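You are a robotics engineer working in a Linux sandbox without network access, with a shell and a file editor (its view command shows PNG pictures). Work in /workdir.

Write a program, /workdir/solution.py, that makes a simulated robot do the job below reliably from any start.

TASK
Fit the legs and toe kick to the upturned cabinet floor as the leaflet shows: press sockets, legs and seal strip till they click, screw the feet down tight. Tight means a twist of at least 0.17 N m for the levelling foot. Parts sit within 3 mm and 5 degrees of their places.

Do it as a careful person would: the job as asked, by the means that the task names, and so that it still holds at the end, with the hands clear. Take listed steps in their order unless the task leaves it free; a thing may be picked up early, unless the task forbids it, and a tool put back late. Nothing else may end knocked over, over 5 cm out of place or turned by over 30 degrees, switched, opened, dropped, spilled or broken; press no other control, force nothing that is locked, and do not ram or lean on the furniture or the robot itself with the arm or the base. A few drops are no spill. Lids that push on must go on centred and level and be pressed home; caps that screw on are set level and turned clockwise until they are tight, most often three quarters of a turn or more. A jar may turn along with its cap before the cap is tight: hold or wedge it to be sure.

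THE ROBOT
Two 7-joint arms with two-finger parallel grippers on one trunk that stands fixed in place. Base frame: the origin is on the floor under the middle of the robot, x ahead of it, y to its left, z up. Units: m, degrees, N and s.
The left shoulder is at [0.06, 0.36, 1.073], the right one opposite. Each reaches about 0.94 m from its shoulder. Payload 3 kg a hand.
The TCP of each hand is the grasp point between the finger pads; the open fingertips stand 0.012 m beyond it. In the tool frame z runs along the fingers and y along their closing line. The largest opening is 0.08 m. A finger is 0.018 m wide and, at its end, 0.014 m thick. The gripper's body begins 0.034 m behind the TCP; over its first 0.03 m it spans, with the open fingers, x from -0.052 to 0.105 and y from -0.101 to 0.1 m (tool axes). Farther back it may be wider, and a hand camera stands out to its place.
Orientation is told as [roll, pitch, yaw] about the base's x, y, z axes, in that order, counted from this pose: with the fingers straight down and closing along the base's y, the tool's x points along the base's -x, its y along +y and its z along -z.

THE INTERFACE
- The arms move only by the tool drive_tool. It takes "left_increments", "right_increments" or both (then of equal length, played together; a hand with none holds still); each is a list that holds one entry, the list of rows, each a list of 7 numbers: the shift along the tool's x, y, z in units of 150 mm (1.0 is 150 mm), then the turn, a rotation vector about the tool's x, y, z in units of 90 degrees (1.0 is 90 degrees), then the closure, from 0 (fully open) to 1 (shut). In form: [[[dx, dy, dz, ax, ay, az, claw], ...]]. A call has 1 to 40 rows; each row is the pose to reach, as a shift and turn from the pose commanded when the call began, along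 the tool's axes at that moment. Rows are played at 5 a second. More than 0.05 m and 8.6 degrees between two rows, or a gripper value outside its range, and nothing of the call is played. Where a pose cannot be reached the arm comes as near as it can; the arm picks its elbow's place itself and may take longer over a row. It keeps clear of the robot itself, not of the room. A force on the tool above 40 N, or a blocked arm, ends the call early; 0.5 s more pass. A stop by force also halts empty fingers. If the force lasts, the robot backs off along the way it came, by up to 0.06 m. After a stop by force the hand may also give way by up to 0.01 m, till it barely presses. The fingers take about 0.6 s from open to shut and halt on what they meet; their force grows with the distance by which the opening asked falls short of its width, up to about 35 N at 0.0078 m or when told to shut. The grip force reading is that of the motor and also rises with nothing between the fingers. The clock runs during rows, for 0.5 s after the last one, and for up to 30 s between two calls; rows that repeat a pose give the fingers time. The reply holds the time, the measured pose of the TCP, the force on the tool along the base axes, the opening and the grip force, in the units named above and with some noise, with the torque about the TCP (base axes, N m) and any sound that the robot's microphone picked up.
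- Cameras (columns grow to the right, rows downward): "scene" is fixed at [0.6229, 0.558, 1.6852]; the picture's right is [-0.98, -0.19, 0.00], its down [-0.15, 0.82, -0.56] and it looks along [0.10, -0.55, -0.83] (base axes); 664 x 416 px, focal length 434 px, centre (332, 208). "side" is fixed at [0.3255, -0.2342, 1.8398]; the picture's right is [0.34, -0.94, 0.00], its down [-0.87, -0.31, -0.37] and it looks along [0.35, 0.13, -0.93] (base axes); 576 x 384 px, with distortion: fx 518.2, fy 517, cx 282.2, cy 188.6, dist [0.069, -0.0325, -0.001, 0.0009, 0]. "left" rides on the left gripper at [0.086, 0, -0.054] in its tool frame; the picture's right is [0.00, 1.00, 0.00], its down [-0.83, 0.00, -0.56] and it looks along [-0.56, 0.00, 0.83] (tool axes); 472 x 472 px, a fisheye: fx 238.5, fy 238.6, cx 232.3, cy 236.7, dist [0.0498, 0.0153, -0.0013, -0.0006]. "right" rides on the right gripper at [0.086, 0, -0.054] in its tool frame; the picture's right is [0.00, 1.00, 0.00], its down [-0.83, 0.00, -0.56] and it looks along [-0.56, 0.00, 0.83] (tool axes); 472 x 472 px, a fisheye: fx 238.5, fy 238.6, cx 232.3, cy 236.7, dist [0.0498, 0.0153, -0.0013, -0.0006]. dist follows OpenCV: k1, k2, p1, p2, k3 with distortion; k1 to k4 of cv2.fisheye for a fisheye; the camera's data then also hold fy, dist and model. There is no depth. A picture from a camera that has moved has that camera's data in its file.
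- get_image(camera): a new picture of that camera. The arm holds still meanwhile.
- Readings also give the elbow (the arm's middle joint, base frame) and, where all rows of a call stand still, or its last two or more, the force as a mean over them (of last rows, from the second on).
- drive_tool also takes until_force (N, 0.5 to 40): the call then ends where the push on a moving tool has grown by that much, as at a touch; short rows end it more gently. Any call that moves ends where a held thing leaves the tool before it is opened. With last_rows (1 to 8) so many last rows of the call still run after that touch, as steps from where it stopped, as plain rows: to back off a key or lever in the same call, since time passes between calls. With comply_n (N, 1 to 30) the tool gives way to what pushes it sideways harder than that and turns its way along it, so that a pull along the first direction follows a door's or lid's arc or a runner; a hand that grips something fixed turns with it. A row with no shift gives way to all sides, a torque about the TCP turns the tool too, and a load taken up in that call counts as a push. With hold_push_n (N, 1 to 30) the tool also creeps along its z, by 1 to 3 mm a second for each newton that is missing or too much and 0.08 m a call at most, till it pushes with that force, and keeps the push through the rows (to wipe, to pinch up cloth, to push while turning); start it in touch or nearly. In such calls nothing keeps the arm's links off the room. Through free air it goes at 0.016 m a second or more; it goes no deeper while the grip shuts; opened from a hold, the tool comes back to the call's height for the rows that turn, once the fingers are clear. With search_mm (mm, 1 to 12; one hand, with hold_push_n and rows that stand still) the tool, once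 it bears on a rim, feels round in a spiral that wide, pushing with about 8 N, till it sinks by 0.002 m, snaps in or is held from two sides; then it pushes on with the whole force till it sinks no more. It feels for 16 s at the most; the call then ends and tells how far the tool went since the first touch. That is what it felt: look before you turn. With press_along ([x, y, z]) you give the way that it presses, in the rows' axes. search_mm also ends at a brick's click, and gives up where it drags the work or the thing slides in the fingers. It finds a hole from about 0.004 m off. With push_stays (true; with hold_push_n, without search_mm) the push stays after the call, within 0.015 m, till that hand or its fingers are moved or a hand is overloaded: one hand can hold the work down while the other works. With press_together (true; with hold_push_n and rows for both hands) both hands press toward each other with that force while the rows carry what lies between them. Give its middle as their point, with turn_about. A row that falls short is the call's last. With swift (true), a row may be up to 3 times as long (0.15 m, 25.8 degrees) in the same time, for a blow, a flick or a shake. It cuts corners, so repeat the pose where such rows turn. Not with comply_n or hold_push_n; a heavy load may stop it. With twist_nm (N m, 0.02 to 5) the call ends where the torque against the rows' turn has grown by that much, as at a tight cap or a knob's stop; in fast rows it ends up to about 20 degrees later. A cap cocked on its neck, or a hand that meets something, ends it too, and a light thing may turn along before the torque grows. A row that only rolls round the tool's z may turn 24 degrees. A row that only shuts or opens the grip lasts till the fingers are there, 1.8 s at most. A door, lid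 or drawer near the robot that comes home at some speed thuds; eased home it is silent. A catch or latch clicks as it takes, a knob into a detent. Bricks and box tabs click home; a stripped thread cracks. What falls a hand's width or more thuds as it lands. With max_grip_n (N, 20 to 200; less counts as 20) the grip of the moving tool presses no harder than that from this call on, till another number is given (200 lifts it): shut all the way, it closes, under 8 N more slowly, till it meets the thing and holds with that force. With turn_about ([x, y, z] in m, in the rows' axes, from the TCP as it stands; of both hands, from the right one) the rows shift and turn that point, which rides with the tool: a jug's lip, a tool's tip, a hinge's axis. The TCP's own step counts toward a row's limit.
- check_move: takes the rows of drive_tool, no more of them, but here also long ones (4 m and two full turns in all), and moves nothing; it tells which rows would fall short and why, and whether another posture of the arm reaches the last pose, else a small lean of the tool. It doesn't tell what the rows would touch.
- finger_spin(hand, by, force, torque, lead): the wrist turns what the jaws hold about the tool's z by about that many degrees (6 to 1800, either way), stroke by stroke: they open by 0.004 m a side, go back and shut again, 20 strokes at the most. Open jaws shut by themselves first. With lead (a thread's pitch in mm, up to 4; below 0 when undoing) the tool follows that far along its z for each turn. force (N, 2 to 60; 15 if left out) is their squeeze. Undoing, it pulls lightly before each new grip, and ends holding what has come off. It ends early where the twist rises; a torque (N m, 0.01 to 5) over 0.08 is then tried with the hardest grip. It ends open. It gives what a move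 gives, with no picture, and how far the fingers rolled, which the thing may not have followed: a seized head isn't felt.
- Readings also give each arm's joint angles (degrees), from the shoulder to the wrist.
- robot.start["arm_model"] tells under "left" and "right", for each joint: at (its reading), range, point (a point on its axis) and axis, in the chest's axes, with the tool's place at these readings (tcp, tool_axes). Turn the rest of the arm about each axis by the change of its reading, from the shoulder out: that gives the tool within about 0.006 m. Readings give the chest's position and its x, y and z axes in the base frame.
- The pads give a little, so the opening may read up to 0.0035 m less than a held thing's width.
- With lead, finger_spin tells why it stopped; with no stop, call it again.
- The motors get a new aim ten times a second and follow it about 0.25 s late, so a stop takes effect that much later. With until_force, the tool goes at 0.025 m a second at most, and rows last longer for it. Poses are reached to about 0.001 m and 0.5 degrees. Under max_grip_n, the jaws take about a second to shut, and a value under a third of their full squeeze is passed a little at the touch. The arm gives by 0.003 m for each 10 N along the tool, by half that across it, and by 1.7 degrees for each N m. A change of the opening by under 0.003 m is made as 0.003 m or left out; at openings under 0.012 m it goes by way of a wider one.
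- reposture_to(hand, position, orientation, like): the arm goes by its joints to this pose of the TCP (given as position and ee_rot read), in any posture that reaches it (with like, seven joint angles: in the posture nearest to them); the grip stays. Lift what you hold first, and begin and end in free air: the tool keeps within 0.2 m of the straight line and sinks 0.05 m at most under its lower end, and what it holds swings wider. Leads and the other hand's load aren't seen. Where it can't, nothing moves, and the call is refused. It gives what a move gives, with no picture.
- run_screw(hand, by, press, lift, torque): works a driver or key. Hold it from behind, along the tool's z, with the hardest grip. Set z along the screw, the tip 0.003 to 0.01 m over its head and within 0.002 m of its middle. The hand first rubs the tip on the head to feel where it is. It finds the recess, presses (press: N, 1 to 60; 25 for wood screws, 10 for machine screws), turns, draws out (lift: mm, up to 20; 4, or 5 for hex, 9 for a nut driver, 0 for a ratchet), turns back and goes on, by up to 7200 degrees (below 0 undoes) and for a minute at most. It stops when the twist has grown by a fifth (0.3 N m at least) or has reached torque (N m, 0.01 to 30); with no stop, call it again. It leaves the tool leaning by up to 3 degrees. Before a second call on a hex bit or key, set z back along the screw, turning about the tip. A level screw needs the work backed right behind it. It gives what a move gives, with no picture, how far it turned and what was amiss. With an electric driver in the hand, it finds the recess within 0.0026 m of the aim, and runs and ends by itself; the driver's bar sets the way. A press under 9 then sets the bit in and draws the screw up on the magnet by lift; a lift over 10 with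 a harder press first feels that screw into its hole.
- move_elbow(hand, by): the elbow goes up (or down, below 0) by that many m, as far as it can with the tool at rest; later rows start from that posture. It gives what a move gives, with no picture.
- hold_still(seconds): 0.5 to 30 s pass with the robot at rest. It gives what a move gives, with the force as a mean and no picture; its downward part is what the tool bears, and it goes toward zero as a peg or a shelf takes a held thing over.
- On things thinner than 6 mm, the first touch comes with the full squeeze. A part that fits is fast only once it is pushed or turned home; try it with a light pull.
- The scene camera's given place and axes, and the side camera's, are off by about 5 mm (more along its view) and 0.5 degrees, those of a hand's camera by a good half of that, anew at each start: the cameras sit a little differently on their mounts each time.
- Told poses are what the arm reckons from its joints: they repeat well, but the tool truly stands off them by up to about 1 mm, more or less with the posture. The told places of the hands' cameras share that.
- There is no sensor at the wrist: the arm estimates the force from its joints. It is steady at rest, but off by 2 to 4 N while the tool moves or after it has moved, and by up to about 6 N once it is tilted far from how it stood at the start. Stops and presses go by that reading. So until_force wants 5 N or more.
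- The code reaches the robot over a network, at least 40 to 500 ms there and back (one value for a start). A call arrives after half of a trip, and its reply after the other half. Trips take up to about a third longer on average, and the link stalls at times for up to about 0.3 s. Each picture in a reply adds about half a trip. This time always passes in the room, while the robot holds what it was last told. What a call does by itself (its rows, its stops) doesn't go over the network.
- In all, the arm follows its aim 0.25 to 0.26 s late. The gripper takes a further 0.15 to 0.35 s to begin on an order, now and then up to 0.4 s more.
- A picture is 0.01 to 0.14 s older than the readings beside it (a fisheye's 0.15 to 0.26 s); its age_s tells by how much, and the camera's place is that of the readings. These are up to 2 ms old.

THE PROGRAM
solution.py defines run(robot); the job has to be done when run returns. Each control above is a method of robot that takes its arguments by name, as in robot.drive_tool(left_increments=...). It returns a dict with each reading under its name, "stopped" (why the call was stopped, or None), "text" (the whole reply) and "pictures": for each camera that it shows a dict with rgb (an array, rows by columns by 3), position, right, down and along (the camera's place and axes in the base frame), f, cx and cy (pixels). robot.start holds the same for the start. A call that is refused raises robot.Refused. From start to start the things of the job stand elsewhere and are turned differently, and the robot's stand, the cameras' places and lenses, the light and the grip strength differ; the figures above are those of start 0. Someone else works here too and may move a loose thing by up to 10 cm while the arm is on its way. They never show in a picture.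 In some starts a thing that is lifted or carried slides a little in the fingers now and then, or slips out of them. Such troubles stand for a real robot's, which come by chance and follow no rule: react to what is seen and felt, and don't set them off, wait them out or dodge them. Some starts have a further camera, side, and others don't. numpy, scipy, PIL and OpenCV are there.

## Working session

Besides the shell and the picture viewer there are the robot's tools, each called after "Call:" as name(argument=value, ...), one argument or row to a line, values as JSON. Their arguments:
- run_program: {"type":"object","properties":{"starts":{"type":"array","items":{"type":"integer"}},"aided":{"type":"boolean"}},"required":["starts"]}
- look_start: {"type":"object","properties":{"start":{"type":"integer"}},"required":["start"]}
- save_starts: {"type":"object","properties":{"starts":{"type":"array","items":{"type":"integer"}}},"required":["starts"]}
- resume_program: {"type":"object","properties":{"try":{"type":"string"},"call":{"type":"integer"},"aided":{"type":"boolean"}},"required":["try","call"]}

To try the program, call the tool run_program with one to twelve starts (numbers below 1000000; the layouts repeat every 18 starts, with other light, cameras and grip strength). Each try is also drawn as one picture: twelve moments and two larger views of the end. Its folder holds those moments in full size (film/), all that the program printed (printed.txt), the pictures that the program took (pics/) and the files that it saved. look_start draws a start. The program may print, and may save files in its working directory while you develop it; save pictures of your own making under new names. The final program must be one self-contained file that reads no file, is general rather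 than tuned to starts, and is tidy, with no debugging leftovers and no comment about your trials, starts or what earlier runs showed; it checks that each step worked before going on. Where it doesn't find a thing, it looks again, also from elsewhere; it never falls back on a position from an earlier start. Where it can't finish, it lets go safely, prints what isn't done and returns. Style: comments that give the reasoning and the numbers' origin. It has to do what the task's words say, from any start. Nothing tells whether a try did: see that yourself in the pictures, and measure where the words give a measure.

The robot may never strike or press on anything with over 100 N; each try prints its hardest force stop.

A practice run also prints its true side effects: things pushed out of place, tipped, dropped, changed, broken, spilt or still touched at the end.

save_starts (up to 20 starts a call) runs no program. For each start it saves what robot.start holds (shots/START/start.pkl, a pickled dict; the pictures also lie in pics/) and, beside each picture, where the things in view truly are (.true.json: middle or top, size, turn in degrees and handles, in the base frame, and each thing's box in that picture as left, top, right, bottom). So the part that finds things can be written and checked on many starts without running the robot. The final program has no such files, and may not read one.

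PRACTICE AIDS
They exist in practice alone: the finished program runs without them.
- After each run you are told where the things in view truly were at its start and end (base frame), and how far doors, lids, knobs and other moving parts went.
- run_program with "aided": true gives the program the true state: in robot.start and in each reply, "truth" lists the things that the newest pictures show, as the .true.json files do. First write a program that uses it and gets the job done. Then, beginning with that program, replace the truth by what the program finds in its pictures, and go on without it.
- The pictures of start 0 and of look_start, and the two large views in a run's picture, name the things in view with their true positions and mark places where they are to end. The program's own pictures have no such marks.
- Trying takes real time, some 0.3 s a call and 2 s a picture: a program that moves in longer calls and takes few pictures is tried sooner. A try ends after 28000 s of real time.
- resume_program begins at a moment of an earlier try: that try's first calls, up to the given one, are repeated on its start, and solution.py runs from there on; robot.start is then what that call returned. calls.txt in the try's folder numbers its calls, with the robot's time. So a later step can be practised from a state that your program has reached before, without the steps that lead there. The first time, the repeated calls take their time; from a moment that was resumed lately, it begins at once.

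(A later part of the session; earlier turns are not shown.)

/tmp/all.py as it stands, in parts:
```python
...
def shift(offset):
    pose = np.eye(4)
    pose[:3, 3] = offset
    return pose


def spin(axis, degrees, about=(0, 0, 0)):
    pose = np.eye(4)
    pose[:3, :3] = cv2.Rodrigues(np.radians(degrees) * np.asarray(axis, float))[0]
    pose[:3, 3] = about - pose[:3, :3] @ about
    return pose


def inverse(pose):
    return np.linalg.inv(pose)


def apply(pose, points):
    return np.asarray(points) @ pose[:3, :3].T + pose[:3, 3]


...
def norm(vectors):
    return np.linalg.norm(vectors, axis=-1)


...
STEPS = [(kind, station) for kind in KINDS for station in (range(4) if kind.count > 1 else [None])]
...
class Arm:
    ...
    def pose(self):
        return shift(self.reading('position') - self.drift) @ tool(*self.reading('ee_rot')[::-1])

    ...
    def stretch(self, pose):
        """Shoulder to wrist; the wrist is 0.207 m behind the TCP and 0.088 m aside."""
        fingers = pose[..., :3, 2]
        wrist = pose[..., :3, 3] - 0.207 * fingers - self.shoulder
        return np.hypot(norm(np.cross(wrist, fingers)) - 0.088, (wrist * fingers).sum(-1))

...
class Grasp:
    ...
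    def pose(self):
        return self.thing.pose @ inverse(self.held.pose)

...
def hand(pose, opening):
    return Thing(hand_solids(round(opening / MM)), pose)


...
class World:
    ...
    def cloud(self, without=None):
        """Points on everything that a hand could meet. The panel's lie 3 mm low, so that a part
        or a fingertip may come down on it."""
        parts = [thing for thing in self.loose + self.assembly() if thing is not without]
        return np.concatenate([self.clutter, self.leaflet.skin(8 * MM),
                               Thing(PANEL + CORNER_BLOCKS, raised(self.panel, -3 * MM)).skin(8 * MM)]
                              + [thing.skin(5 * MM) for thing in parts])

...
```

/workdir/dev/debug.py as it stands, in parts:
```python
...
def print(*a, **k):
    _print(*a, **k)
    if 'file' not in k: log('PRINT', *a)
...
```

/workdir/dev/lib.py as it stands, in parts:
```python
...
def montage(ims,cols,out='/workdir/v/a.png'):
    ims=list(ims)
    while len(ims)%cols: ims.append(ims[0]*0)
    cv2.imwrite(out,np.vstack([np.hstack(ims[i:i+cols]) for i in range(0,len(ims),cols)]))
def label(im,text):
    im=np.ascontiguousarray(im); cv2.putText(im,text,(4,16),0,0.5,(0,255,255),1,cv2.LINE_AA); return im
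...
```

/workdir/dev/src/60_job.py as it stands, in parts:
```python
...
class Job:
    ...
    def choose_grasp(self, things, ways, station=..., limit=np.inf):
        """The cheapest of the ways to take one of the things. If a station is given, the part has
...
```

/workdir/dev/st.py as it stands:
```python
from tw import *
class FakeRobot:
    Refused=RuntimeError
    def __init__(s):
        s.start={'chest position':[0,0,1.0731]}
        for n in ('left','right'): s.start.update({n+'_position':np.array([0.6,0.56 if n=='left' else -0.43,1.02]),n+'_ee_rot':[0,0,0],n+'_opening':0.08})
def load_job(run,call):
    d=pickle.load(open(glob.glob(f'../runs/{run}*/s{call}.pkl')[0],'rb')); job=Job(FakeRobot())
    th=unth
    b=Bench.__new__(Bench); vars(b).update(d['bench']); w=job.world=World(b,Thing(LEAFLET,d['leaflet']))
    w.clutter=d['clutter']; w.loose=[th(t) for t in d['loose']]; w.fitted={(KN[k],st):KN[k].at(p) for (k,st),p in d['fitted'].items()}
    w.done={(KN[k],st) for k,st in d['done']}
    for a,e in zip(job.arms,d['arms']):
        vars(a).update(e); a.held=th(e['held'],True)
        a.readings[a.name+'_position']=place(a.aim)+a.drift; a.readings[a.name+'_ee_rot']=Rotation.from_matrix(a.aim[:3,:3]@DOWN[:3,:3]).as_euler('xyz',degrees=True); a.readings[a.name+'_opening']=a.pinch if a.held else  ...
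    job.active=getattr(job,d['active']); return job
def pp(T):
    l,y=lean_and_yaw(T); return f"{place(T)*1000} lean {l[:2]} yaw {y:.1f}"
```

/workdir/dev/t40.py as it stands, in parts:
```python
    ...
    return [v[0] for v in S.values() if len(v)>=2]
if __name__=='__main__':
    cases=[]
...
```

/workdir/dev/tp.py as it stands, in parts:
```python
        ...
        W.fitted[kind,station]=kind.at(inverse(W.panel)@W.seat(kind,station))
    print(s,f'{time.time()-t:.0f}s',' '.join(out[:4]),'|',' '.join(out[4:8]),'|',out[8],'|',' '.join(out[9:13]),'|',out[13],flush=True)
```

```bash
cd /workdir/dev; cat > t47.py <<'EOF'
# draws the awkward grasp chosen in a state: part and fingers from above and in the tool frame
from st import *
import time
def show(g,W):
    out=[]
    H=hand(g.pose,g.opening); cloud=W.cloud(without=g.thing); cloud=cloud[norm(cloud-g.thing.centre)<0.2]
    for name,T in (('top',shift(g.thing.centre)@spin(Z,-90)),('tool xz',g.pose@spin(X,-90)),('tool xy',g.pose)):
        im=np.full((360,360,3),255,np.uint8); sc=2000 if name=='top' else 3500
        f=lambda p:(apply(inverse(T),p)[...,:2]*[sc,-sc]+180).astype(np.int32)
        if name=='top':
            for u in f(cloud): cv2.circle(im,tuple(u),1,(200,200,200),-1)
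        for s in H.solids[:8 if name=='top' else 4]: cv2.polylines(im,[cv2.convexHull(f(apply(H.pose,s.corners)))],True,(255,0,0))
        for s in g.thing.solids[:2]: cv2.polylines(im,[cv2.convexHull(f(apply(g.thing.pose,s.corners)))],True,(0,0,255),2)
        out.append(label(im,name))
    return out
if __name__=='__main__':
    ims=[]
    for a in sys.argv[1:]:
        r,c=a.split(':'); job=load_job(r,int(c)); W=job.world
        kind,station=next(s for s in STEPS if s not in W.done); t=time.time()
        g=job.choose_grasp([t for t in W.loose if t.kind is kind],awkward_grasps)
        print(a,f'{time.time()-t:.0f}s',g and (g.arm.name,kind.grips.index(g.held.grip),pp(g.pose),round(g.cost),'stretch',g.arm.stretch(g.pose).round(3),'axis',g.held.pose[:3,2]))
        if g: ims+=show(g,W)
    montage(ims,3)
EOF
ls ../runs/030_start31/s2[56]*.pkl ../runs/030_start31/s34*.pkl; python3 t47.py 030_start31:262 030_start32:265 030_start40:568 030_start31:348; ./B 030_start31 225 360 | cut -c1-200
```

```text
../runs/030_start31/s262.pkl
../runs/030_start31/s348.pkl
030_start31:262 17s ('right', 1, '[620.38  73.13 746.94] lean [-14.02   2.43] yaw 139.1', 70, 'stretch', np.float64(0.669), 'axis', array([ 0.84, -0.54, -0.01]))
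030_start32:265 4s ('left', 1, '[905.7  333.95 743.51] lean [-16.09 -20.03] yaw -54.5', 92, 'stretch', np.float64(0.714), 'axis', array([-0.77, -0.58,  0.28]))
030_start40:568 7s ('right', 0, '[ 929.85 -305.57  761.83] lean [ 24.56 -45.18] yaw -161.3', 109, 'stretch', np.float64(0.702), 'axis', array([ 0.77, -0.13, -0.62]))
030_start31:348 8s ('left', 0, '[933.73 310.8  749.48] lean [  6.17 -41.17] yaw -151.8', 116, 'stretch', np.float64(0.71), 'axis', array([ 0.66, -0.67,  0.35]))
[ 225 434.4] < set_on [ 774.07 -179.81 800.39] lean [-0.52 0.37] yaw 59.9 0.5s z 801.6
[ 230 443.1] < choose_grasp Grasp(left leg90@[792.2 310.2 736.9] g1 [783. 291.36 740.65] lean [0. 0.] yaw 64.0 cost 14) 1.8s 
[ 240 462.5] > hand_over left [687.2 -7.82 856.6 ] lean [-45. 0.] yaw -90.0 Grasp(right leg45@[687.2 -25.3 868.8] g0 [687.2 -36.46 879.94] lean [45. 0.] yaw 90.0 cost 0)
[ 243 468.1] PRINT Trouble: the leg slipped out of the left hand.
[ 255 484.9] fit tumbled [40, 41, 42] 1 step [ 2.23 0.95 -1.56 4.16 -1.69 -2.32] spread [ 1.7 1.12 1.69 11.97 4.13 2.81] seen 0.91 sup 0.36
[ 255 484.9] fit tumbled [40, 41, 42] 1 step [ 1.92 1.57 -2.34 0.54 -2.49 -3.06] spread [ 1.6 1.35 1.64 13.62 4.36 2.98] seen 0.89 sup 0.37
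[ 255 484.9] fit tumbled [40, 41, 42] 1 step [-0.53 0.58 -1.35 -0.41 0.65 -0.28] spread [ 1.48 1.02 1.81 14.76 4.55 2.75] seen 0.89 sup 0.36
[ 255 484.9] fit tumbled [40, 41, 42] 1 step [-0.98 -0.2 -0.24 0.77 5.35 3.32] spread [ 1.72 1.09 1.58 13.73 4.67 3.19] seen 0.90 sup 0.37
[ 255 484.9] fit tumbled [40, 41, 42] 1 step [ 4.7 1.63 -2.44 0.57 2.98 1.09] spread [ 0.53 1.11 1.35 13.09 3.35 2.25] seen 0.93 sup 0.43
[ 255 484.9] fit tumbled [40, 41, 42] 1 step [-0.44 3.27 -4.25 -2.2 -6.73 -5.78] spread [ 1.89 1.3 2.36 13.51 4.82 3.8 ] seen 0.90 sup 0.32
[ 255 484.9] fit tumbled [40, 41, 42] 1 step [ 2.68 1.49 -3.01 0.99 2.22 5.88] spread [ 1.32 1.38 1.85 13.17 5.39 2.95] seen 0.92 sup 0.35
[ 255 484.9] fit tumbled [40, 41, 42] 1 step [ 2.05 1.6 -2.17 -0.83 -6.25 -6.48] spread [ 0.52 1.14 1.64 14.25 3.78 2.69] seen 0.93 sup 0.41
[ 255 484.9] fit tumbled [40, 41, 42] 1 step [ 1.73 2.11 -5. -1.26 2.56 2.93] spread [ 1.74 1.62 1.11 13.59 3.75 1.79] seen 1.00 sup 0.25
[ 255 484.9] fit tumbled [40, 41, 42] 1 step [ 3.66 1.18 -3.31 -1.5 2.26 -1.64] spread [ 2.15 0.84 1.38 14.7 4.27 1.66] seen 0.96 sup 0.26
[ 255 484.9] fit tumbled [40, 41, 42] 1 step [ 4.98 1.94 -4.05 -0.78 6.47 1.72] spread [ 3.6 1.36 1.45 14.37 4.26 1.71] seen 0.95 sup 0.27
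[ 255 484.9] fit tumbled [40, 41, 42] 1 step [ 0.32 1.79 -3.3 -0.92 1.4 -0.05] spread [ 1.6 1.06 1.47 14.61 3.78 1.63] seen 0.91 sup 0.27
[ 255 484.9] fit tumbled [40, 41, 42] 1 step [ 0.81 2.45 -4.8 -0.65 -2.75 -0.86] spread [ 2.05 1.22 1.35 14.23 3.83 1.82] seen 0.92 sup 0.28
[ 255 484.9] fit tumbled [40, 41, 42] 1 step [ 1.92 1.07 -3.64 0.26 -1.19 -1.84] spread [ 1.95 1.12 1.3 14.73 3.7 1.62] seen 0.92 sup 0.24
[ 255 484.9] fit tumbled [40, 41, 42] 1 step [ 1.1 0.7 -1.82 -0.47 0.59 -0.93] spread [ 1.77 0.81 1.41 14.8 4.27 1.81] seen 0.88 sup 0.24
[ 255 484.9] fit tumbled [40, 41, 42] 1 step [ 0.3 2.84 -8.03 -0.16 -6.31 -2.07] spread [ 1.92 2.06 1.28 13.77 3.72 1.76] seen 0.88 sup 0.27
[ 255 484.9] fit tumbled [40, 41, 42] 1 step [ 0.14 1.21 -4.17 6.99 -6.87 -3.11] spread [ 1.06 1.1 1.25 10.61 3.22 2.46] seen 1.00 sup 0.26
[ 255 484.9] fit tumbled [40, 41, 42] 1 step [ 1.58 2.4 -4.3 -1.12 3.94 2.44] spread [ 3.87 1.47 1.41 14.3 3.82 1.78] seen 1.00 sup 0.25
[ 255 484.9] fit tumbled [40, 41, 42] 1 step [ 4.17 5.64 -8.61 -1.92 0.96 1.98] spread [ 1.81 2.35 1.88 13.6 3.67 1.98] seen 1.00 sup 0.29
[ 255 484.9] fit tumbled [40, 41, 42] 1 step [ 1.97 -1.21 -1.46 5.4 -8.23 -4.57] spread [ 1.37 0.9 1.35 11.16 3.38 2.05] seen 1.00 sup 0.27
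[ 255 484.9] fit tumbled [40, 41, 42] 1 step [ 5.64 2.88 -4.33 0.61 5.29 1.81] spread [ 1.66 1.44 1.07 13.44 3.77 1.74] seen 1.00 sup 0.27
[ 255 484.9] fit tumbled [40, 41, 42] 1 step [ 1.95 1.65 -2.88 -1.36 4.55 2.71] spread [ 1.45 0.61 1.29 13.33 3.7 1.96] seen 1.00 sup 0.28
[ 255 484.9] fit tumbled [40, 41, 42] 1 step [ 3.16 2.05 -4.87 -1.38 -4.18 -1.08] spread [ 1.23 1.21 1.48 14.59 3.94 1.84] seen 1.00 sup 0.29
[ 255 484.9] fit tumbled [40, 41, 42] 1 step [ 0.32 2.49 -5.06 -0.68 5.17 1.17] spread [ 1.29 1.54 1.3 13.36 3.8 1.67] seen 1.00 sup 0.25
[ 255 484.9] fit tumbled [40, 41, 42] 1 step [ 1.67 -1.3 -7.58 -1.43 6.68 -0.19] spread [ 0.79 1.74 1.21 11.14 3.09 1.93] seen 0.84 sup 0.96
[ 255 484.9] fit tumbled [40, 41, 42] 1 step [ 0.86 -2.83 -8.95 2.6 11.13 -1.9 ] spread [ 0.89 1.83 1.21 10.74 3.19 1.92] seen 0.84 sup 0.96
[ 255 484.9] fit tumbled [40, 41, 42] 1 step [ 0.64 -2.5 -9.39 -0.8 13.8 -5.02] spread [ 0.88 1.9 1.35 10.97 3.06 2.02] seen 0.85 sup 0.93
[ 255 484.9] fit tumbled [40, 41, 42] 1 step [ 0.48 -1.19 -6.1 -2.7 -2.76 6.25] spread [ 0.66 1.25 1.26 10.87 3.02 1.81] seen 0.84 sup 0.94
[ 255 484.9] fit tumbled [40, 41, 42] 1 step [ 1.29 -3.17 -10.53 -0.1 15.62 -5.4 ] spread [ 0.85 1.88 1.26 10.17 2.71 1.75] seen 0.87 sup 0.97
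[ 255 484.9] fit tumbled [40, 41, 42] 1 step [ 0.52 -2.4 -7.36 0.16 -0.07 5.69] spread [ 0.74 1.55 1.19 10.33 3.22 1.87] seen 0.84 sup 0.97
[ 255 484.9] fit tumbled [40, 41, 42] 1 step [ 0.22 -4.84 -11.52 3.54 16.57 -4.43] spread [ 0.98 2.25 1.3 10.29 3.14 1.84] seen 0.85 sup 0.97
[ 255 484.9] fit tumbled [40, 41, 42] 1 step [ 1.88 -0.73 -4.28 -3.44 -10.31 11.92] spread [ 0.76 1.23 1.15 10.96 3.67 2.04] seen 0.83 sup 0.96
[ 255 484.9] found leg90@[650.1 67.1 736.9] 0.97
[ 255 484.9] < choose_grasp Grasp(left leg90@[650.1 67.1 736.9] g1 AWKWARD [611.92 74.43 749.12] lean [-15.39 -28.27] yaw -4.4 cost 62) 12.6s 
[ 260 523.3] PRINT Trouble: there is less room round the leg than it seemed.
[ 262 526.2] < choose_grasp Grasp(right leg90@[651.3 67. 736.9] g1 AWKWARD [620.38 73.13 746.94] lean [-14.02 2.43] yaw 139.1 cost 70) 18.5s 
[ 275 571.6] PRINT Trouble: the right hand did not get hold of the leg.
[ 298 608.7] fit tumbled [45, 46, 47] 1 step [ 1.56 0.79 -3.52 -0.92 -0.94 0.06] spread [ 0.39 0.75 0.98 13.62 2.53 0.96] seen 0.71 sup 0.96
[ 298 608.7] fit tumbled [45, 46, 47] 1 step [ 0.76 0.87 -3.99 -0.36 -5.82 -1.48] spread [ 0.39 1.08 1.02 13. 2.7 0.84] seen 0.69 sup 0.99
[ 298 608.7] fit tumbled [45, 46, 47] 1 step [-0.1 0.74 -3.19 -0.45 4.27 1.34] spread [ 0.37 0.62 0.87 12.69 2.2 0.87] seen 0.72 sup 0.98
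[ 298 608.7] fit tumbled [45, 46, 47] 1 step [-0.36 0.81 -3.19 0.04 -4.62 -1.4 ] spread [ 0.41 0.91 1.01 12.96 2.68 0.9 ] seen 0.67 sup 0.95
[ 298 608.7] fit tumbled [45, 46, 47] 1 step [ 0.6 0.46 -2.51 -0.15 -2.83 -1.38] spread [ 0.36 0.76 0.97 13.66 2.56 1.07] seen 0.68 sup 0.96
[ 298 608.7] fit tumbled [45, 46, 47] 1 step [ 0.94 0.3 -2.9 -1.27 4.69 3.62] spread [ 0.39 0.6 0.94 13.48 2.64 0.95] seen 0.67 sup 0.97
[ 298 608.7] fit tumbled [45, 46, 47] 1 step [ 1.06 0.1 -2.72 -1.37 -3.96 -2.42] spread [ 0.36 0.57 0.87 13.39 2.38 0.99] seen 0.73 sup 0.98
[ 298 608.7] fit tumbled [45, 46, 47] 1 step [-0.29 1.6 -5.85 -0.47 -4.58 -1.1 ] spread [ 0.4 1.29 0.97 13.4 2.45 0.86] seen 0.72 sup 0.97
[ 298 608.7] fit tumbled [45, 46, 47] 1 step [ 1.32 0.5 -3.02 -1.65 -0.48 -0.68] spread [ 0.38 0.81 0.95 13.33 2.61 0.99] seen 0.70 sup 0.95
[ 298 608.7] fit tumbled [45, 46, 47] 1 step [ 2.57 1.67 -6.62 0.17 -7.82 -2.01] spread [ 0.46 1.62 1.02 12.76 2.67 0.96] seen 0.68 sup 0.95
[ 298 608.7] fit tumbled [45, 46, 47] 1 step [ 1.19 2.68 -8.16 -1.66 -12.88 -4.61] spread [ 0.5 1.72 1.08 12.78 2.42 1.14] seen 0.74 sup 0.96
[ 298 608.7] fit tumbled [45, 46, 47] 1 step [ 4.03 1.71 -7.37 -0.44 0.02 1.78] spread [ 0.51 1.49 1.29 13.17 2.71 2.61] seen 0.71 sup 0.70
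[ 298 608.7] fit tumbled [45, 46, 47] 1 step [ 3.55 1.15 -4.76 -0.22 1.13 1.98] spread [ 0.41 0.96 1.22 13.5 2.73 2.55] seen 0.74 sup 0.67
[ 298 608.7] fit tumbled [45, 46, 47] 1 step [ 4.18 1.17 -3.94 -1.3 0.94 0.52] spread [ 0.46 0.93 1.23 13.63 3.79 1.95] seen 0.71 sup 0.66
[ 298 608.7] fit tumbled [45, 46, 47] 1 step [ 2.11 0.5 -3.39 -0.14 5.62 2.98] spread [ 0.38 0.92 1.06 13.13 2.47 2.21] seen 0.70 sup 0.70
[ 298 608.7] fit tumbled [45, 46, 47] 1 step [ 3.98 1.31 -5.22 -0.33 7.83 1.48] spread [ 0.45 1.28 1.35 13.79 3.18 2.48] seen 0.70 sup 0.70
[ 298 608.7] fit tumbled [45, 46, 47] 1 step [ 0.31 1.23 -3.98 -0.65 -1.05 -0.23] spread [ 0.42 0.85 0.97 13.44 2.33 0.92] seen 0.71 sup 0.96
[ 298 608.7] fit tumbled [45, 46, 47] 1 step [ 0.56 0.98 -4.94 2.32 -5.87 -1.99] spread [ 0.43 0.9 1.1 11.07 2.66 0.96] seen 0.66 sup 0.97
[ 298 608.7] fit tumbled [45, 46, 47] 1 step [ 0.39 1.27 -5.31 -0.02 -4.56 -0.67] spread [ 0.4 1.35 0.97 13.25 2.69 1. ] seen 0.67 sup 0.95
[ 298 608.7] fit tumbled [45, 46, 47] 1 step [ 1.31 1.52 -5.49 -0.44 -5.56 -1.78] spread [ 0.42 1.3 1.05 12.71 2.46 1.04] seen 0.69 sup 0.97
[ 298 608.7] fit tumbled [45, 46, 47] 1 step [ 1.7 1.32 -5.76 -2.01 -1.25 -0.54] spread [ 0.41 1.29 1.01 13.35 2.45 0.97] seen 0.72 sup 0.98
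[ 298 608.7] fit tumbled [45, 46, 47] 1 step [ 1.17 1.11 -6.48 -2.3 -8.89 -2.5 ] spread [ 0.43 1.45 0.97 13.2 2.45 0.88] seen 0.71 sup 0.96
[ 298 608.7] fit tumbled [45, 46, 47] 1 step [ 1.31 1.3 -6.07 -0.82 -9.61 -1.15] spread [ 0.47 1.54 1.14 13.19 2.65 1.13] seen 0.70 sup 0.95
[ 298 608.7] fit tumbled [45, 46, 47] 1 step [ 1.21 2.37 -9. -2.57 -11.8 -2.97] spread [ 0.49 1.85 1.09 12.67 2.5 1.22] seen 0.72 sup 0.98
[ 298 608.7] found leg90@[673.6 63. 736.9] 0.94
[ 298 608.7] < choose_grasp Grasp(left leg90@[673.6 63. 736.9] g0 AWKWARD [688.11 57.73 745.49] lean [-10.84 5.51] yaw 0.7 cost 49) 12.5s 
[ 307 654.1] > lay_down left 2
[ 307 654.1] < choose_grasp Grasp(left leg90@[657.1 164.5 736.9] g1 [646.29 183.26 740.59] lean [-8.66 -5. ] yaw -60.0 cost 26) 11.1s 
[ 307 654.1] < choose_grasp None 10.9s 
[ 312 687.4] < lay_down None 22.0s 
[ 312 687.4] < choose_grasp Grasp(left leg90@[657.1 164.5 736.9] g1 [646.29 183.26 740.59] lean [-8.66 -5. ] yaw -60.0 cost 26) 11.3s 
[ 318 708.2] > hand_over left [687.2 -5.9 908.55] lean [-47.5 0. ] yaw -90.0 Grasp(right leg53@[687.2 -25.3 918.8] g0 [687.2 -37.61 928.64] lean [47.5 -0. ] yaw 90.0 cost
[ 328 726.5] look 50 right HELD l leg err(tool) [ 0.9 -0.1 0.4] tilt 52 vs 52 yaw 9
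[ 328 726.5] hold 50 leg moved [-0.4 -0.6 0.1] 1.2 sup 0.84
[ 338 743.5] look 51 right HELD r leg err(tool) [1.5 0.3 2.2] tilt 52 vs 54 yaw 9
[ 338 743.5] hold 51 leg moved [0.2 0.4 0.8] 0.6 sup 0.93
[ 342 749.5] look 52 right HELD r leg err(tool) [0.8 0.1 0.8] tilt 2 vs 0 yaw 14
[ 342 749.5] hold 52 leg moved [ 0.4 0.1 -0.2] 0.2 sup 0.97
[ 343 754.5] < set_on [644.51 9.94 800.66] lean [-4.63 0.61] yaw 75.3 0.3s z 802.1
[ 348 763.2] < choose_grasp Grasp(left leg90@[934.7 293.5 736.9] g0 AWKWARD [933.73 310.8 749.48] lean [ 6.17 -41.17] yaw -151.8 cost 116) 8.4s 
[ 357 787.7] PRINT Trouble: the leg is not where it was.
```

View /workdir/v/a.png

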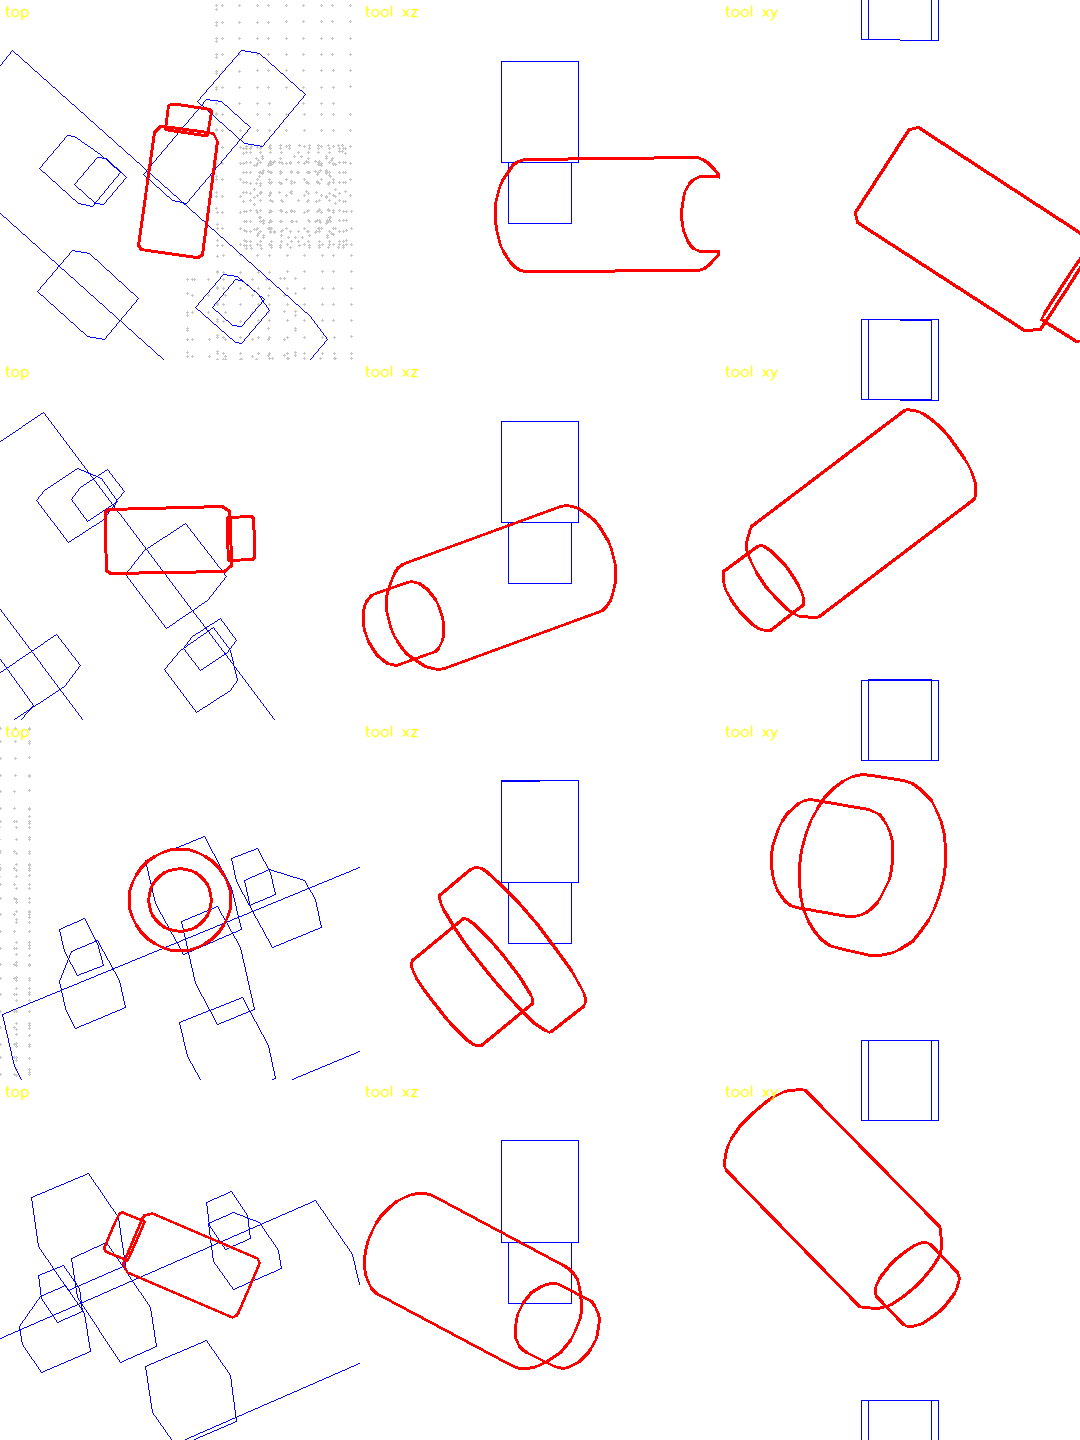

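```bash
cd /workdir/dev; wc -l src/*; cat src/50_world.py
```

```text
  209 src/10_geometry.py
  114 src/20_parts.py
  253 src/30_vision.py
  279 src/35_search.py
  200 src/40_arm.py
  326 src/50_world.py
  510 src/60_job.py
 1891 total


# ---------------------------------------------------------------------------------------------
# What stands where, and which hand poses that leaves free. Costs count in degrees of tilt.
# ---------------------------------------------------------------------------------------------
HOVER = 0.06            # a hand comes to a part from this far back along its fingers
PLAY = 14 * MM          # the jaws open this much wider than the part
LEAST_ROOM = 3 * MM
STEEPEST_PUSH = 22      # the arm gives unevenly, so a more tilted hand would push sideways


@dataclasses.dataclass(eq=False)
class Grasp:
    arm: Arm
    thing: Thing
    held: Thing         # the same in the tool frame
    cost: float = 0.0
    square: bool = True     # else the shutting jaws will shove or turn the part

    @property
    def pose(self):
        return self.thing.pose @ inverse(self.held.pose)

    @property
    def opening(self):
        return clearing(self.held) if self.square else OPEN


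def clearing(held):
    """The opening at which the jaws come to a part and leave it."""
    return held.grip.width * MM + PLAY


def is_upright(thing):
    return thing.pose[2, 2] > 0.95


def hand(pose, opening):
    return Thing(hand_solids(round(opening / MM)), pose)


def from_above(kind, yaw, pitch, handle=None):
    """The upright part in the tool frame, gripped by a hand that is turned so."""
    handle = kind.grips[0].handles[0] if handle is None else handle
    return kind.at(inverse(shift(np.multiply(handle, MM)) @ tool(yaw, pitch) @ shift(-PAD * Z)))


def holds(thing, grip, step=None):
    """The places where the grip takes the part, how far they run, and the closing lines there."""
    poses = [thing.pose @ spin(Z, turn) for turn in range(0, 360, step or grip.step)]
    rows = [(apply(pose, np.multiply(handle, MM)), pose[:3, :3] @ grip.run * MM, pose[:3, :3] @ grip.across * side)
            for pose, handle, side in itertools.product(poses, grip.handles, (1, -1))]
    _, distinct = np.unique(np.round(rows, 4) + 0.0, axis=0, return_index=True)
    return np.array(rows)[np.sort(distinct)].swapaxes(0, 1)


def level_holds(thing, grip):
    """Those of them that a hand from above can use, with the tool's yaw, roll and pitch."""
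    points, runs, lines = holds(thing, grip)
    angles = np.c_[bearing(lines.T) - 90, np.degrees(np.arcsin(lines[:, 2].clip(-1, 1))), 0 * lines[:, 2]]
    level = abs(angles[:, 1]) < min(abs(angles[:, 1]).min() + 12, 46)
    return points[level], runs[level], angles[level]


def feasible(arm, thing, grip, points, angles, offsets, costs, square):
    """Grasps from arrays of points on the part, the tool's yaw, roll and pitch, and the pads'
    offsets from the points. Only those that the arm reaches are kept, 2000 at the most."""
    poses = np.tile(DOWN, (len(angles), 1, 1))
    poses[:, :3, :3] = Rotation.from_euler('ZXY', angles, degrees=True).as_matrix() @ DOWN[:3, :3]
    poses[:, :3, 3] = points + np.einsum('nij,nj->ni', poses[:, :3, :3], offsets - PAD * Z)
    # The fingertips must stay off the ground, and off a socket's plate: the hand may go higher.
    floor = thing.heights()[0] + (20 * MM if thing.kind is SOCKET and is_upright(thing) else 2 * MM)
    held = thing.kind.at(thing.pose, grip)
    aside = (clearing(held) if square else OPEN) / 2 + 14 * MM
    lifts = np.maximum(floor - poses[:, 2] @ [0, 0, FINGERTIP, 1] + abs(poses[:, 2, :2]) @ [9 * MM, aside], 0)
    poses[:, 2, 3] += lifts
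    for i in np.flatnonzero((lifts < 6 * MM) & (arm.stretch(poses) < FULL_STRETCH))[:2000]:
        cost = costs[i] + arm.strain(poses[i]) + lifts[i] / MM
        if cost < np.inf:
            yield Grasp(arm, thing, held.at(inverse(poses[i]) @ thing.pose), cost, square)


def square_grasps(arm, thing, grip):
    """The ways to take a part without disturbing it."""
    points, _, angles = (np.repeat(column, 17, axis=0) for column in level_holds(thing, grip))
    angles[:, 2] = np.resize(np.arange(-40, 41, 5), len(angles))
    costs = abs(angles) @ [0, 2, 1]
    if thing.kind is STRIP:     # the camera has to look toward the nearer end
        costs += 30 * (abs(wrap(bearing((points - thing.centre).T) - angles[:, 0])) > 90)
    return feasible(arm, thing, grip, points, angles, 0 * angles, costs, True) if len(points) else []


def awkward_grasps(arm, thing, grip):
    """Ways to get a far or cramped part out of its corner: anywhere along it, askew, with the
    edges of the pads, or off centre between wide open jaws. Too many for a grid, so sampled."""
    random, count, level = np.random.default_rng(0), 400000, level_holds(thing, grip)
    if len(level[0]) == 0:
        return []
    points, runs, angles = random.choice(np.stack(level, 1), count).swapaxes(0, 1)
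    points = points + random.uniform(-1, 1, (count, 1)) * runs
    # Rubber pads still hold a standing round part 25 degrees short of its widest place.
    short = random.uniform(0, 0.21 * grip.width, (count, 1)) * (grip.step <= 15 and abs(thing.pose[2, 2]) > 0.9)
    points += short * MM * unit((arm.shoulder - thing.centre) * [1, 1, 0])
    # The jaws turn a small part square as they shut, and right one that leans.
    skews = random.uniform(-1, 1, (count, 3)) * [50 if thing.radius < 0.1 else 8, 13, 52]
    offsets = random.uniform(-1, 1, (count, 3)) * [7, (OPEN / MM - grip.width) / 2 - 3, 7]
    costs = abs(skews) @ [1, 1, 0.3] + abs(offsets) @ [1, 1, 1] + offsets[:, ::2] ** 2 @ [0.3, 0.3] + 4 * short[:, 0]
    return feasible(arm, thing, grip, points, angles * [1, 0.7, 1] + skews, offsets * MM, costs, False)


def squared_up(held, opening):
    """A part as the jaws leave it when they have met it askew: centred between them and, if they
    have shut to its width, turned square."""
    points, runs, lines = holds(held, held.grip, 1 if held.grip.step <= 15 else None)
    points = (points + np.linspace(-1, 1, 41)[:, None, None] * runs).reshape(-1, 3)
    motion = shift(-points[norm((points - PAD * Z) * [1, 0, 1]).argmin()] * Y)
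    if opening / MM < held.grip.width + 2:
        motion = swing(lines[lines[:, 1].argmax()], Y, PAD * Z) @ motion
    return held.at(motion @ held.pose)


class World:
    def __init__(self, bench, leaflet):
        self.bench, self.leaflet = bench, leaflet
        self.clutter = np.empty((0, 3))
        self.loose = []
        self.fitted = {}        # (kind, station): the part, posed in the panel's frame
        self.done = set()       # those of them that are also home and tight

    @property
    def panel(self):
        return self.bench.panel

    def assembly(self, keys=None):
        return [part.at(self.panel @ part.pose) for key, part in self.fitted.items()
                if keys is None or key in keys]

    def fixtures(self):
        return [Thing(PANEL, self.panel), self.leaflet] + self.assembly()

    def lacking(self, kind):
        """How many parts of the kind are neither fitted nor known to lie somewhere."""
        return kind.count - [t.kind for t in self.loose + list(self.fitted.values())].count(kind)

    def seat(self, kind, station):
        """Where the part belongs. Toe kick and strip have no station."""
        if station is not None:
            return self.panel @ shift(STATIONS[station] + kind.seat * MM * Z)
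        in_front = STATIONS[2:].mean(0) - CLIP_Y * MM * X
        return self.panel @ shift(in_front + kind.seat * MM * Z) @ spin(Z, -90)

    def note_fitted(self, kind, station, proud=0.0):
        pose = inverse(self.panel) @ raised(self.seat(kind, station), proud)
        self.fitted[kind, station] = kind.at(pose)

    def guesses(self):
        """Lacking parts as they would stand had they dropped into a vacant seat."""
        return [kind.at(raised(self.seat(kind, station), kind.bears * MM)) for kind, station in STEPS
                if self.lacking(kind) and (kind, station) not in self.fitted]

    def review(self, views):
        """Measures anew the loose parts that the views show well; forgets those that are gone."""
        for thing in list(self.loose):
            others = [other for other in self.loose + self.fixtures() if other is not thing]
            clear = [view for view in views if norm(view.eye - thing.centre) < 0.33
                     and view.shows(thing.core(), others).mean() > 0.7]
            if clear:
                measured, support = judge(clear, thing, others)
                thing.pose = measured.pose
                if support < 0.5:
                    self.loose.remove(thing)

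    def cloud(self, without=None):
        """Points on everything that a hand could meet. The panel's lie 3 mm low, so that a part
        or a fingertip may come down on it."""
        parts = [thing for thing in self.loose + self.assembly() if thing is not without]
        return np.concatenate([self.clutter, self.leaflet.skin(8 * MM),
                               Thing(PANEL + CORNER_BLOCKS, raised(self.panel, -3 * MM)).skin(8 * MM)]
                              + [thing.skin(5 * MM) for thing in parts])

    def room(self, poses, opening, cloud, held=None, enough=0.012, least=LEAST_ROOM):
        """The least distance of the hand, and of what it holds, from anything, up to `enough`."""
        solids = hand_solids(round(opening / MM))
        whole, body = Thing(solids, np.eye(4)), Thing(solids[4:], np.eye(4))
        for pose in poses:
            corners = apply(pose, body.corners)
            # One wall stands at the bench's back edge, another 0.1 m beyond its right edge.
            enough = min(enough, corners[:, 2].min() - self.bench.height - 5 * MM,
                         self.bench.high[0] - corners[:, 0].max(),
                         corners[:, 1].min() - self.bench.low[1] + 0.1)
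            enough = whole.at(pose).gap(cloud, enough)
            if held:
                enough = held.at(pose @ held.pose).gap(cloud, enough)
            if enough < least:
                break
        return enough

    def overpass(self, arm, line, cloud, room):
        """The line of poses, raised where it lacks that much room; None if the arm cannot do so.
        A part is carried no higher than need be: if it slips, it then falls least."""
        opening = arm.opening if arm.held else max(arm.opening, (1 - arm.closure) * OPEN)

        def lifted(pose, height):
            return arm.within_reach(raised(pose, height - pose[2, 3]), FULL_STRETCH)

        def clear(pose):
            lowest = (arm.held.at(pose @ arm.held.pose) if arm.held else hand(pose, opening)).heights()[0]
            return (lowest > self.bench.height + 0.05       # even unseen, no small part is higher
                    and self.room([pose], opening, cloud, arm.held, room, room) >= room)

        needs = []
        for pose in line:
            heights = np.arange(min(line[0][2, 3], line[-1][2, 3]) if arm.held else pose[2, 3], 1.15, 0.015)
            needs.append(next((height for height in heights if clear(lifted(pose, height))), None))
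            if needs[-1] is None:
                return None
        # Up in good time, and down only after the last obstacle.
        needs = maximum_filter1d(needs, 5, mode='nearest')
        heights = np.minimum(np.maximum.accumulate(needs), np.maximum.accumulate(needs[::-1])[::-1])
        way = [lifted(line[i], heights[i]) for i in (*range(0, len(line) - 1, 2), -1)]
        between = arm.path(way, pace=0.015, start=way[0])
        return way if self.room(between, opening, cloud, arm.held, room, room / 2) >= room / 2 else None

    def crowding(self, pose, opening, cloud):
        """A cost for coming to the pose along the fingers and leaving upward; infinite if blocked."""
        way = [backed(pose, d) for d in (0, 0.015, 0.035, HOVER)] + [raised(pose, h) for h in (0.025, 0.05)]
        room = self.room(way, opening, cloud)
        return np.inf if room < LEAST_ROOM else 3 * (0.012 - room) / MM

    def hindrance(self, grasp, cloud):
        """The same for a grasp, whose hand must also clear the part itself."""
        own = hand(grasp.pose, grasp.opening).gap(grasp.thing.skin(3 * MM), 0.01)
        if own < (0.5 if grasp.square else 2.5) * MM:
            return np.inf
        return self.crowding(grasp.pose, grasp.opening, cloud)

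    def seating(self, arm, held, station, cloud=None):
        """The cost and the tool's pose for fitting the held part, and for a foot the degrees that
        it can be turned from there. Without a cloud, a quick lower bound that ignores obstacles."""
        kind, seat = held.kind, self.seat(held.kind, station)
        tilt = angle(held.pose[:3, 2], -Z)
        if tilt > (STEEPEST_PUSH if kind is not FOOT else 37) or held.grip is not kind.grips[0]:
            return np.inf, None, 0
        if cloud is None and not kind.period:
            return tilt, None, 0
        options = []
        for turn in range(0, -360, -(kind.period or 15)):       # clockwise
            pose = seat @ spin(Z, turn) @ inverse(held.pose)
            cost = tilt + arm.strain(pose) + arm.strain(raised(pose, 0.05))
            if cloud is not None and cost < np.inf:
                cost += self.crowding(pose, clearing(held), cloud)
            options.append((cost, pose, 0))
        if kind is FOOT:
            free = [cost < np.inf for cost, _, _ in options] * 2 + [False]
            spans = [15 * (min(free.index(False, i) - i, 19) - 1) for i in range(len(options))]
            options = [(tilt + cost / 5 + 2000 / span if span >= 30 else np.inf, pose, span)
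                       for (cost, pose, _), span in zip(options, spans)]
        return min(options, key=lambda option: option[0])

    def passing(self, giver, taker, held, station, cloud):
        """The cost of handing the part over in the air, the giver's pose, and the taker's grasp."""
        kind, best = held.kind, (np.inf, None, None)
        if held.pose[0, 2] > 0.5 and held.pose[2, 2] < 0.5:     # the giver's camera is in the way
            return best
        givers = hand(np.eye(4), clearing(held)).skin(6 * MM)
        # The taker's jaws close the same way as the giver's, or across them.
        grip = kind.grips[0]
        yaws = bearing(held.pose[1, :3]) + np.arange(0, 360, 90) if grip.step == 15 else (0, 180)
        for pitch, yaw, handle in itertools.product(sorted(range(-25, 26, 5), key=abs), yaws, grip.handles):
            taken = from_above(kind, yaw, pitch, handle)
            relative = held.pose @ inverse(taken.pose)
            lean = angle(relative[:3, 2], Z) / 2
            if (abs(pitch) + max(lean - 50, 0) > best[0] or lean > 75
                    or min(hand(backed(relative, d), clearing(taken)).gap(givers, 0.01)
                           for d in (0, 0.03, HOVER)) < 5 * MM):
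                continue
            # The hands meet from left and right, leaning alike.
            across, up = unit(Z - relative[:3, 2]) * -giver.side, unit(-Z - relative[:3, 2])
            frame = np.eye(4)
            frame[:3, :3] = [np.cross(across, up), across, up]
            for height in (0.13, 0.155, 0.18, 0.21):
                meeting = place(self.panel) + [0, 0.06 * giver.side, height]
                pose = shift(meeting - apply(frame, held.centre)) @ frame
                takes = [backed(pose @ relative, d) for d in (0, HOVER)]
                cost = giver.strain(pose) + taker.strain(takes[0]) + max(lean - 50, 0)
                if cost < best[0] and min(self.room([pose, backed(pose, HOVER)], clearing(held), cloud, held),
                                          self.room(takes, clearing(taken), cloud)) > 0.01:
                    cost += self.seating(taker, taken, station, cloud)[0]
                    if cost < best[0]:
                        best = cost, pose, Grasp(taker, kind.at(pose @ held.pose), taken)
                    break
        return best

    def spots(self, kind, near):
        """Flat, roomy places to lay a part on, the nearest to a point first."""
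        radius = 0.045
        points = grid(self.bench.low, self.bench.high, self.bench.height, 0.02).reshape(-1, 3)
        points = points[self.bench.holds(points, radius + 0.02)]
        on_panel = self.bench.on_panel(points, -radius)
        on_panel &= norm(points[:, None, :2] - apply(self.panel, STATIONS)[:, :2]).min(1) > 0.065
        points[on_panel, 2] = self.panel[2, 3]
        points = points[(on_panel & (kind is SOCKET)) | ~self.bench.on_panel(points, radius + 0.02)]
        cloud = self.cloud()
        standing = cloud[~self.bench.on_panel(cloud, 0.02) | (cloud[:, 2] > self.panel[2, 3])]
        room = cKDTree(standing[:, :2]).query(points[:, :2])[0]
        cost = norm((points - near)[:, :2]) + 3 * np.maximum(0.08 - room, 0)
        return [points[i] for i in np.argsort(cost) if room[i] > radius + 0.01]

    def layings(self, arm, held, near):
        """Ways to set the held part down: the tool's pose, and the part as it will then lie.
        Upright is best, if the hand need not lean by over 45 degrees for that."""
        kind, cloud, ways = held.kind, self.cloud(), []
        for rest in kind.rests:     # the part's symmetry leaves a choice of poses for the hand
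            hold = min((spin(Z, turn) @ inverse(held.pose) for turn in range(0, 360, kind.period or 3)),
                       key=lambda hold: (rest @ hold)[2, 2])
            ways.append((max(angle((rest @ hold)[:3, 2], -Z), 45), rest, hold))
        ways = [way[1:] for way in sorted(ways, key=lambda way: way[0]) if way[0] < 55]
        ways.append((DOWN @ held.pose, inverse(held.pose)))     # else just as it hangs, to tip over
        for (rest, hold), spot in itertools.product(ways, self.spots(kind, near)[:80:2]):
            parts = [kind.resting(rest, spot, yaw) for yaw in range(0, 360, 15)]
            for laid in sorted(parts, key=lambda laid: arm.strain(laid.pose @ hold)):
                pose = laid.pose @ hold
                if (arm.strain(pose) < 20 and laid.gap(cloud, 0.01) > 2 * MM
                        and self.bench.holds(apply(laid.pose, laid.corners)).all()
                        and self.crowding(pose, min(arm.opening + PLAY, OPEN), cloud) < np.inf):
                    yield pose, laid
```

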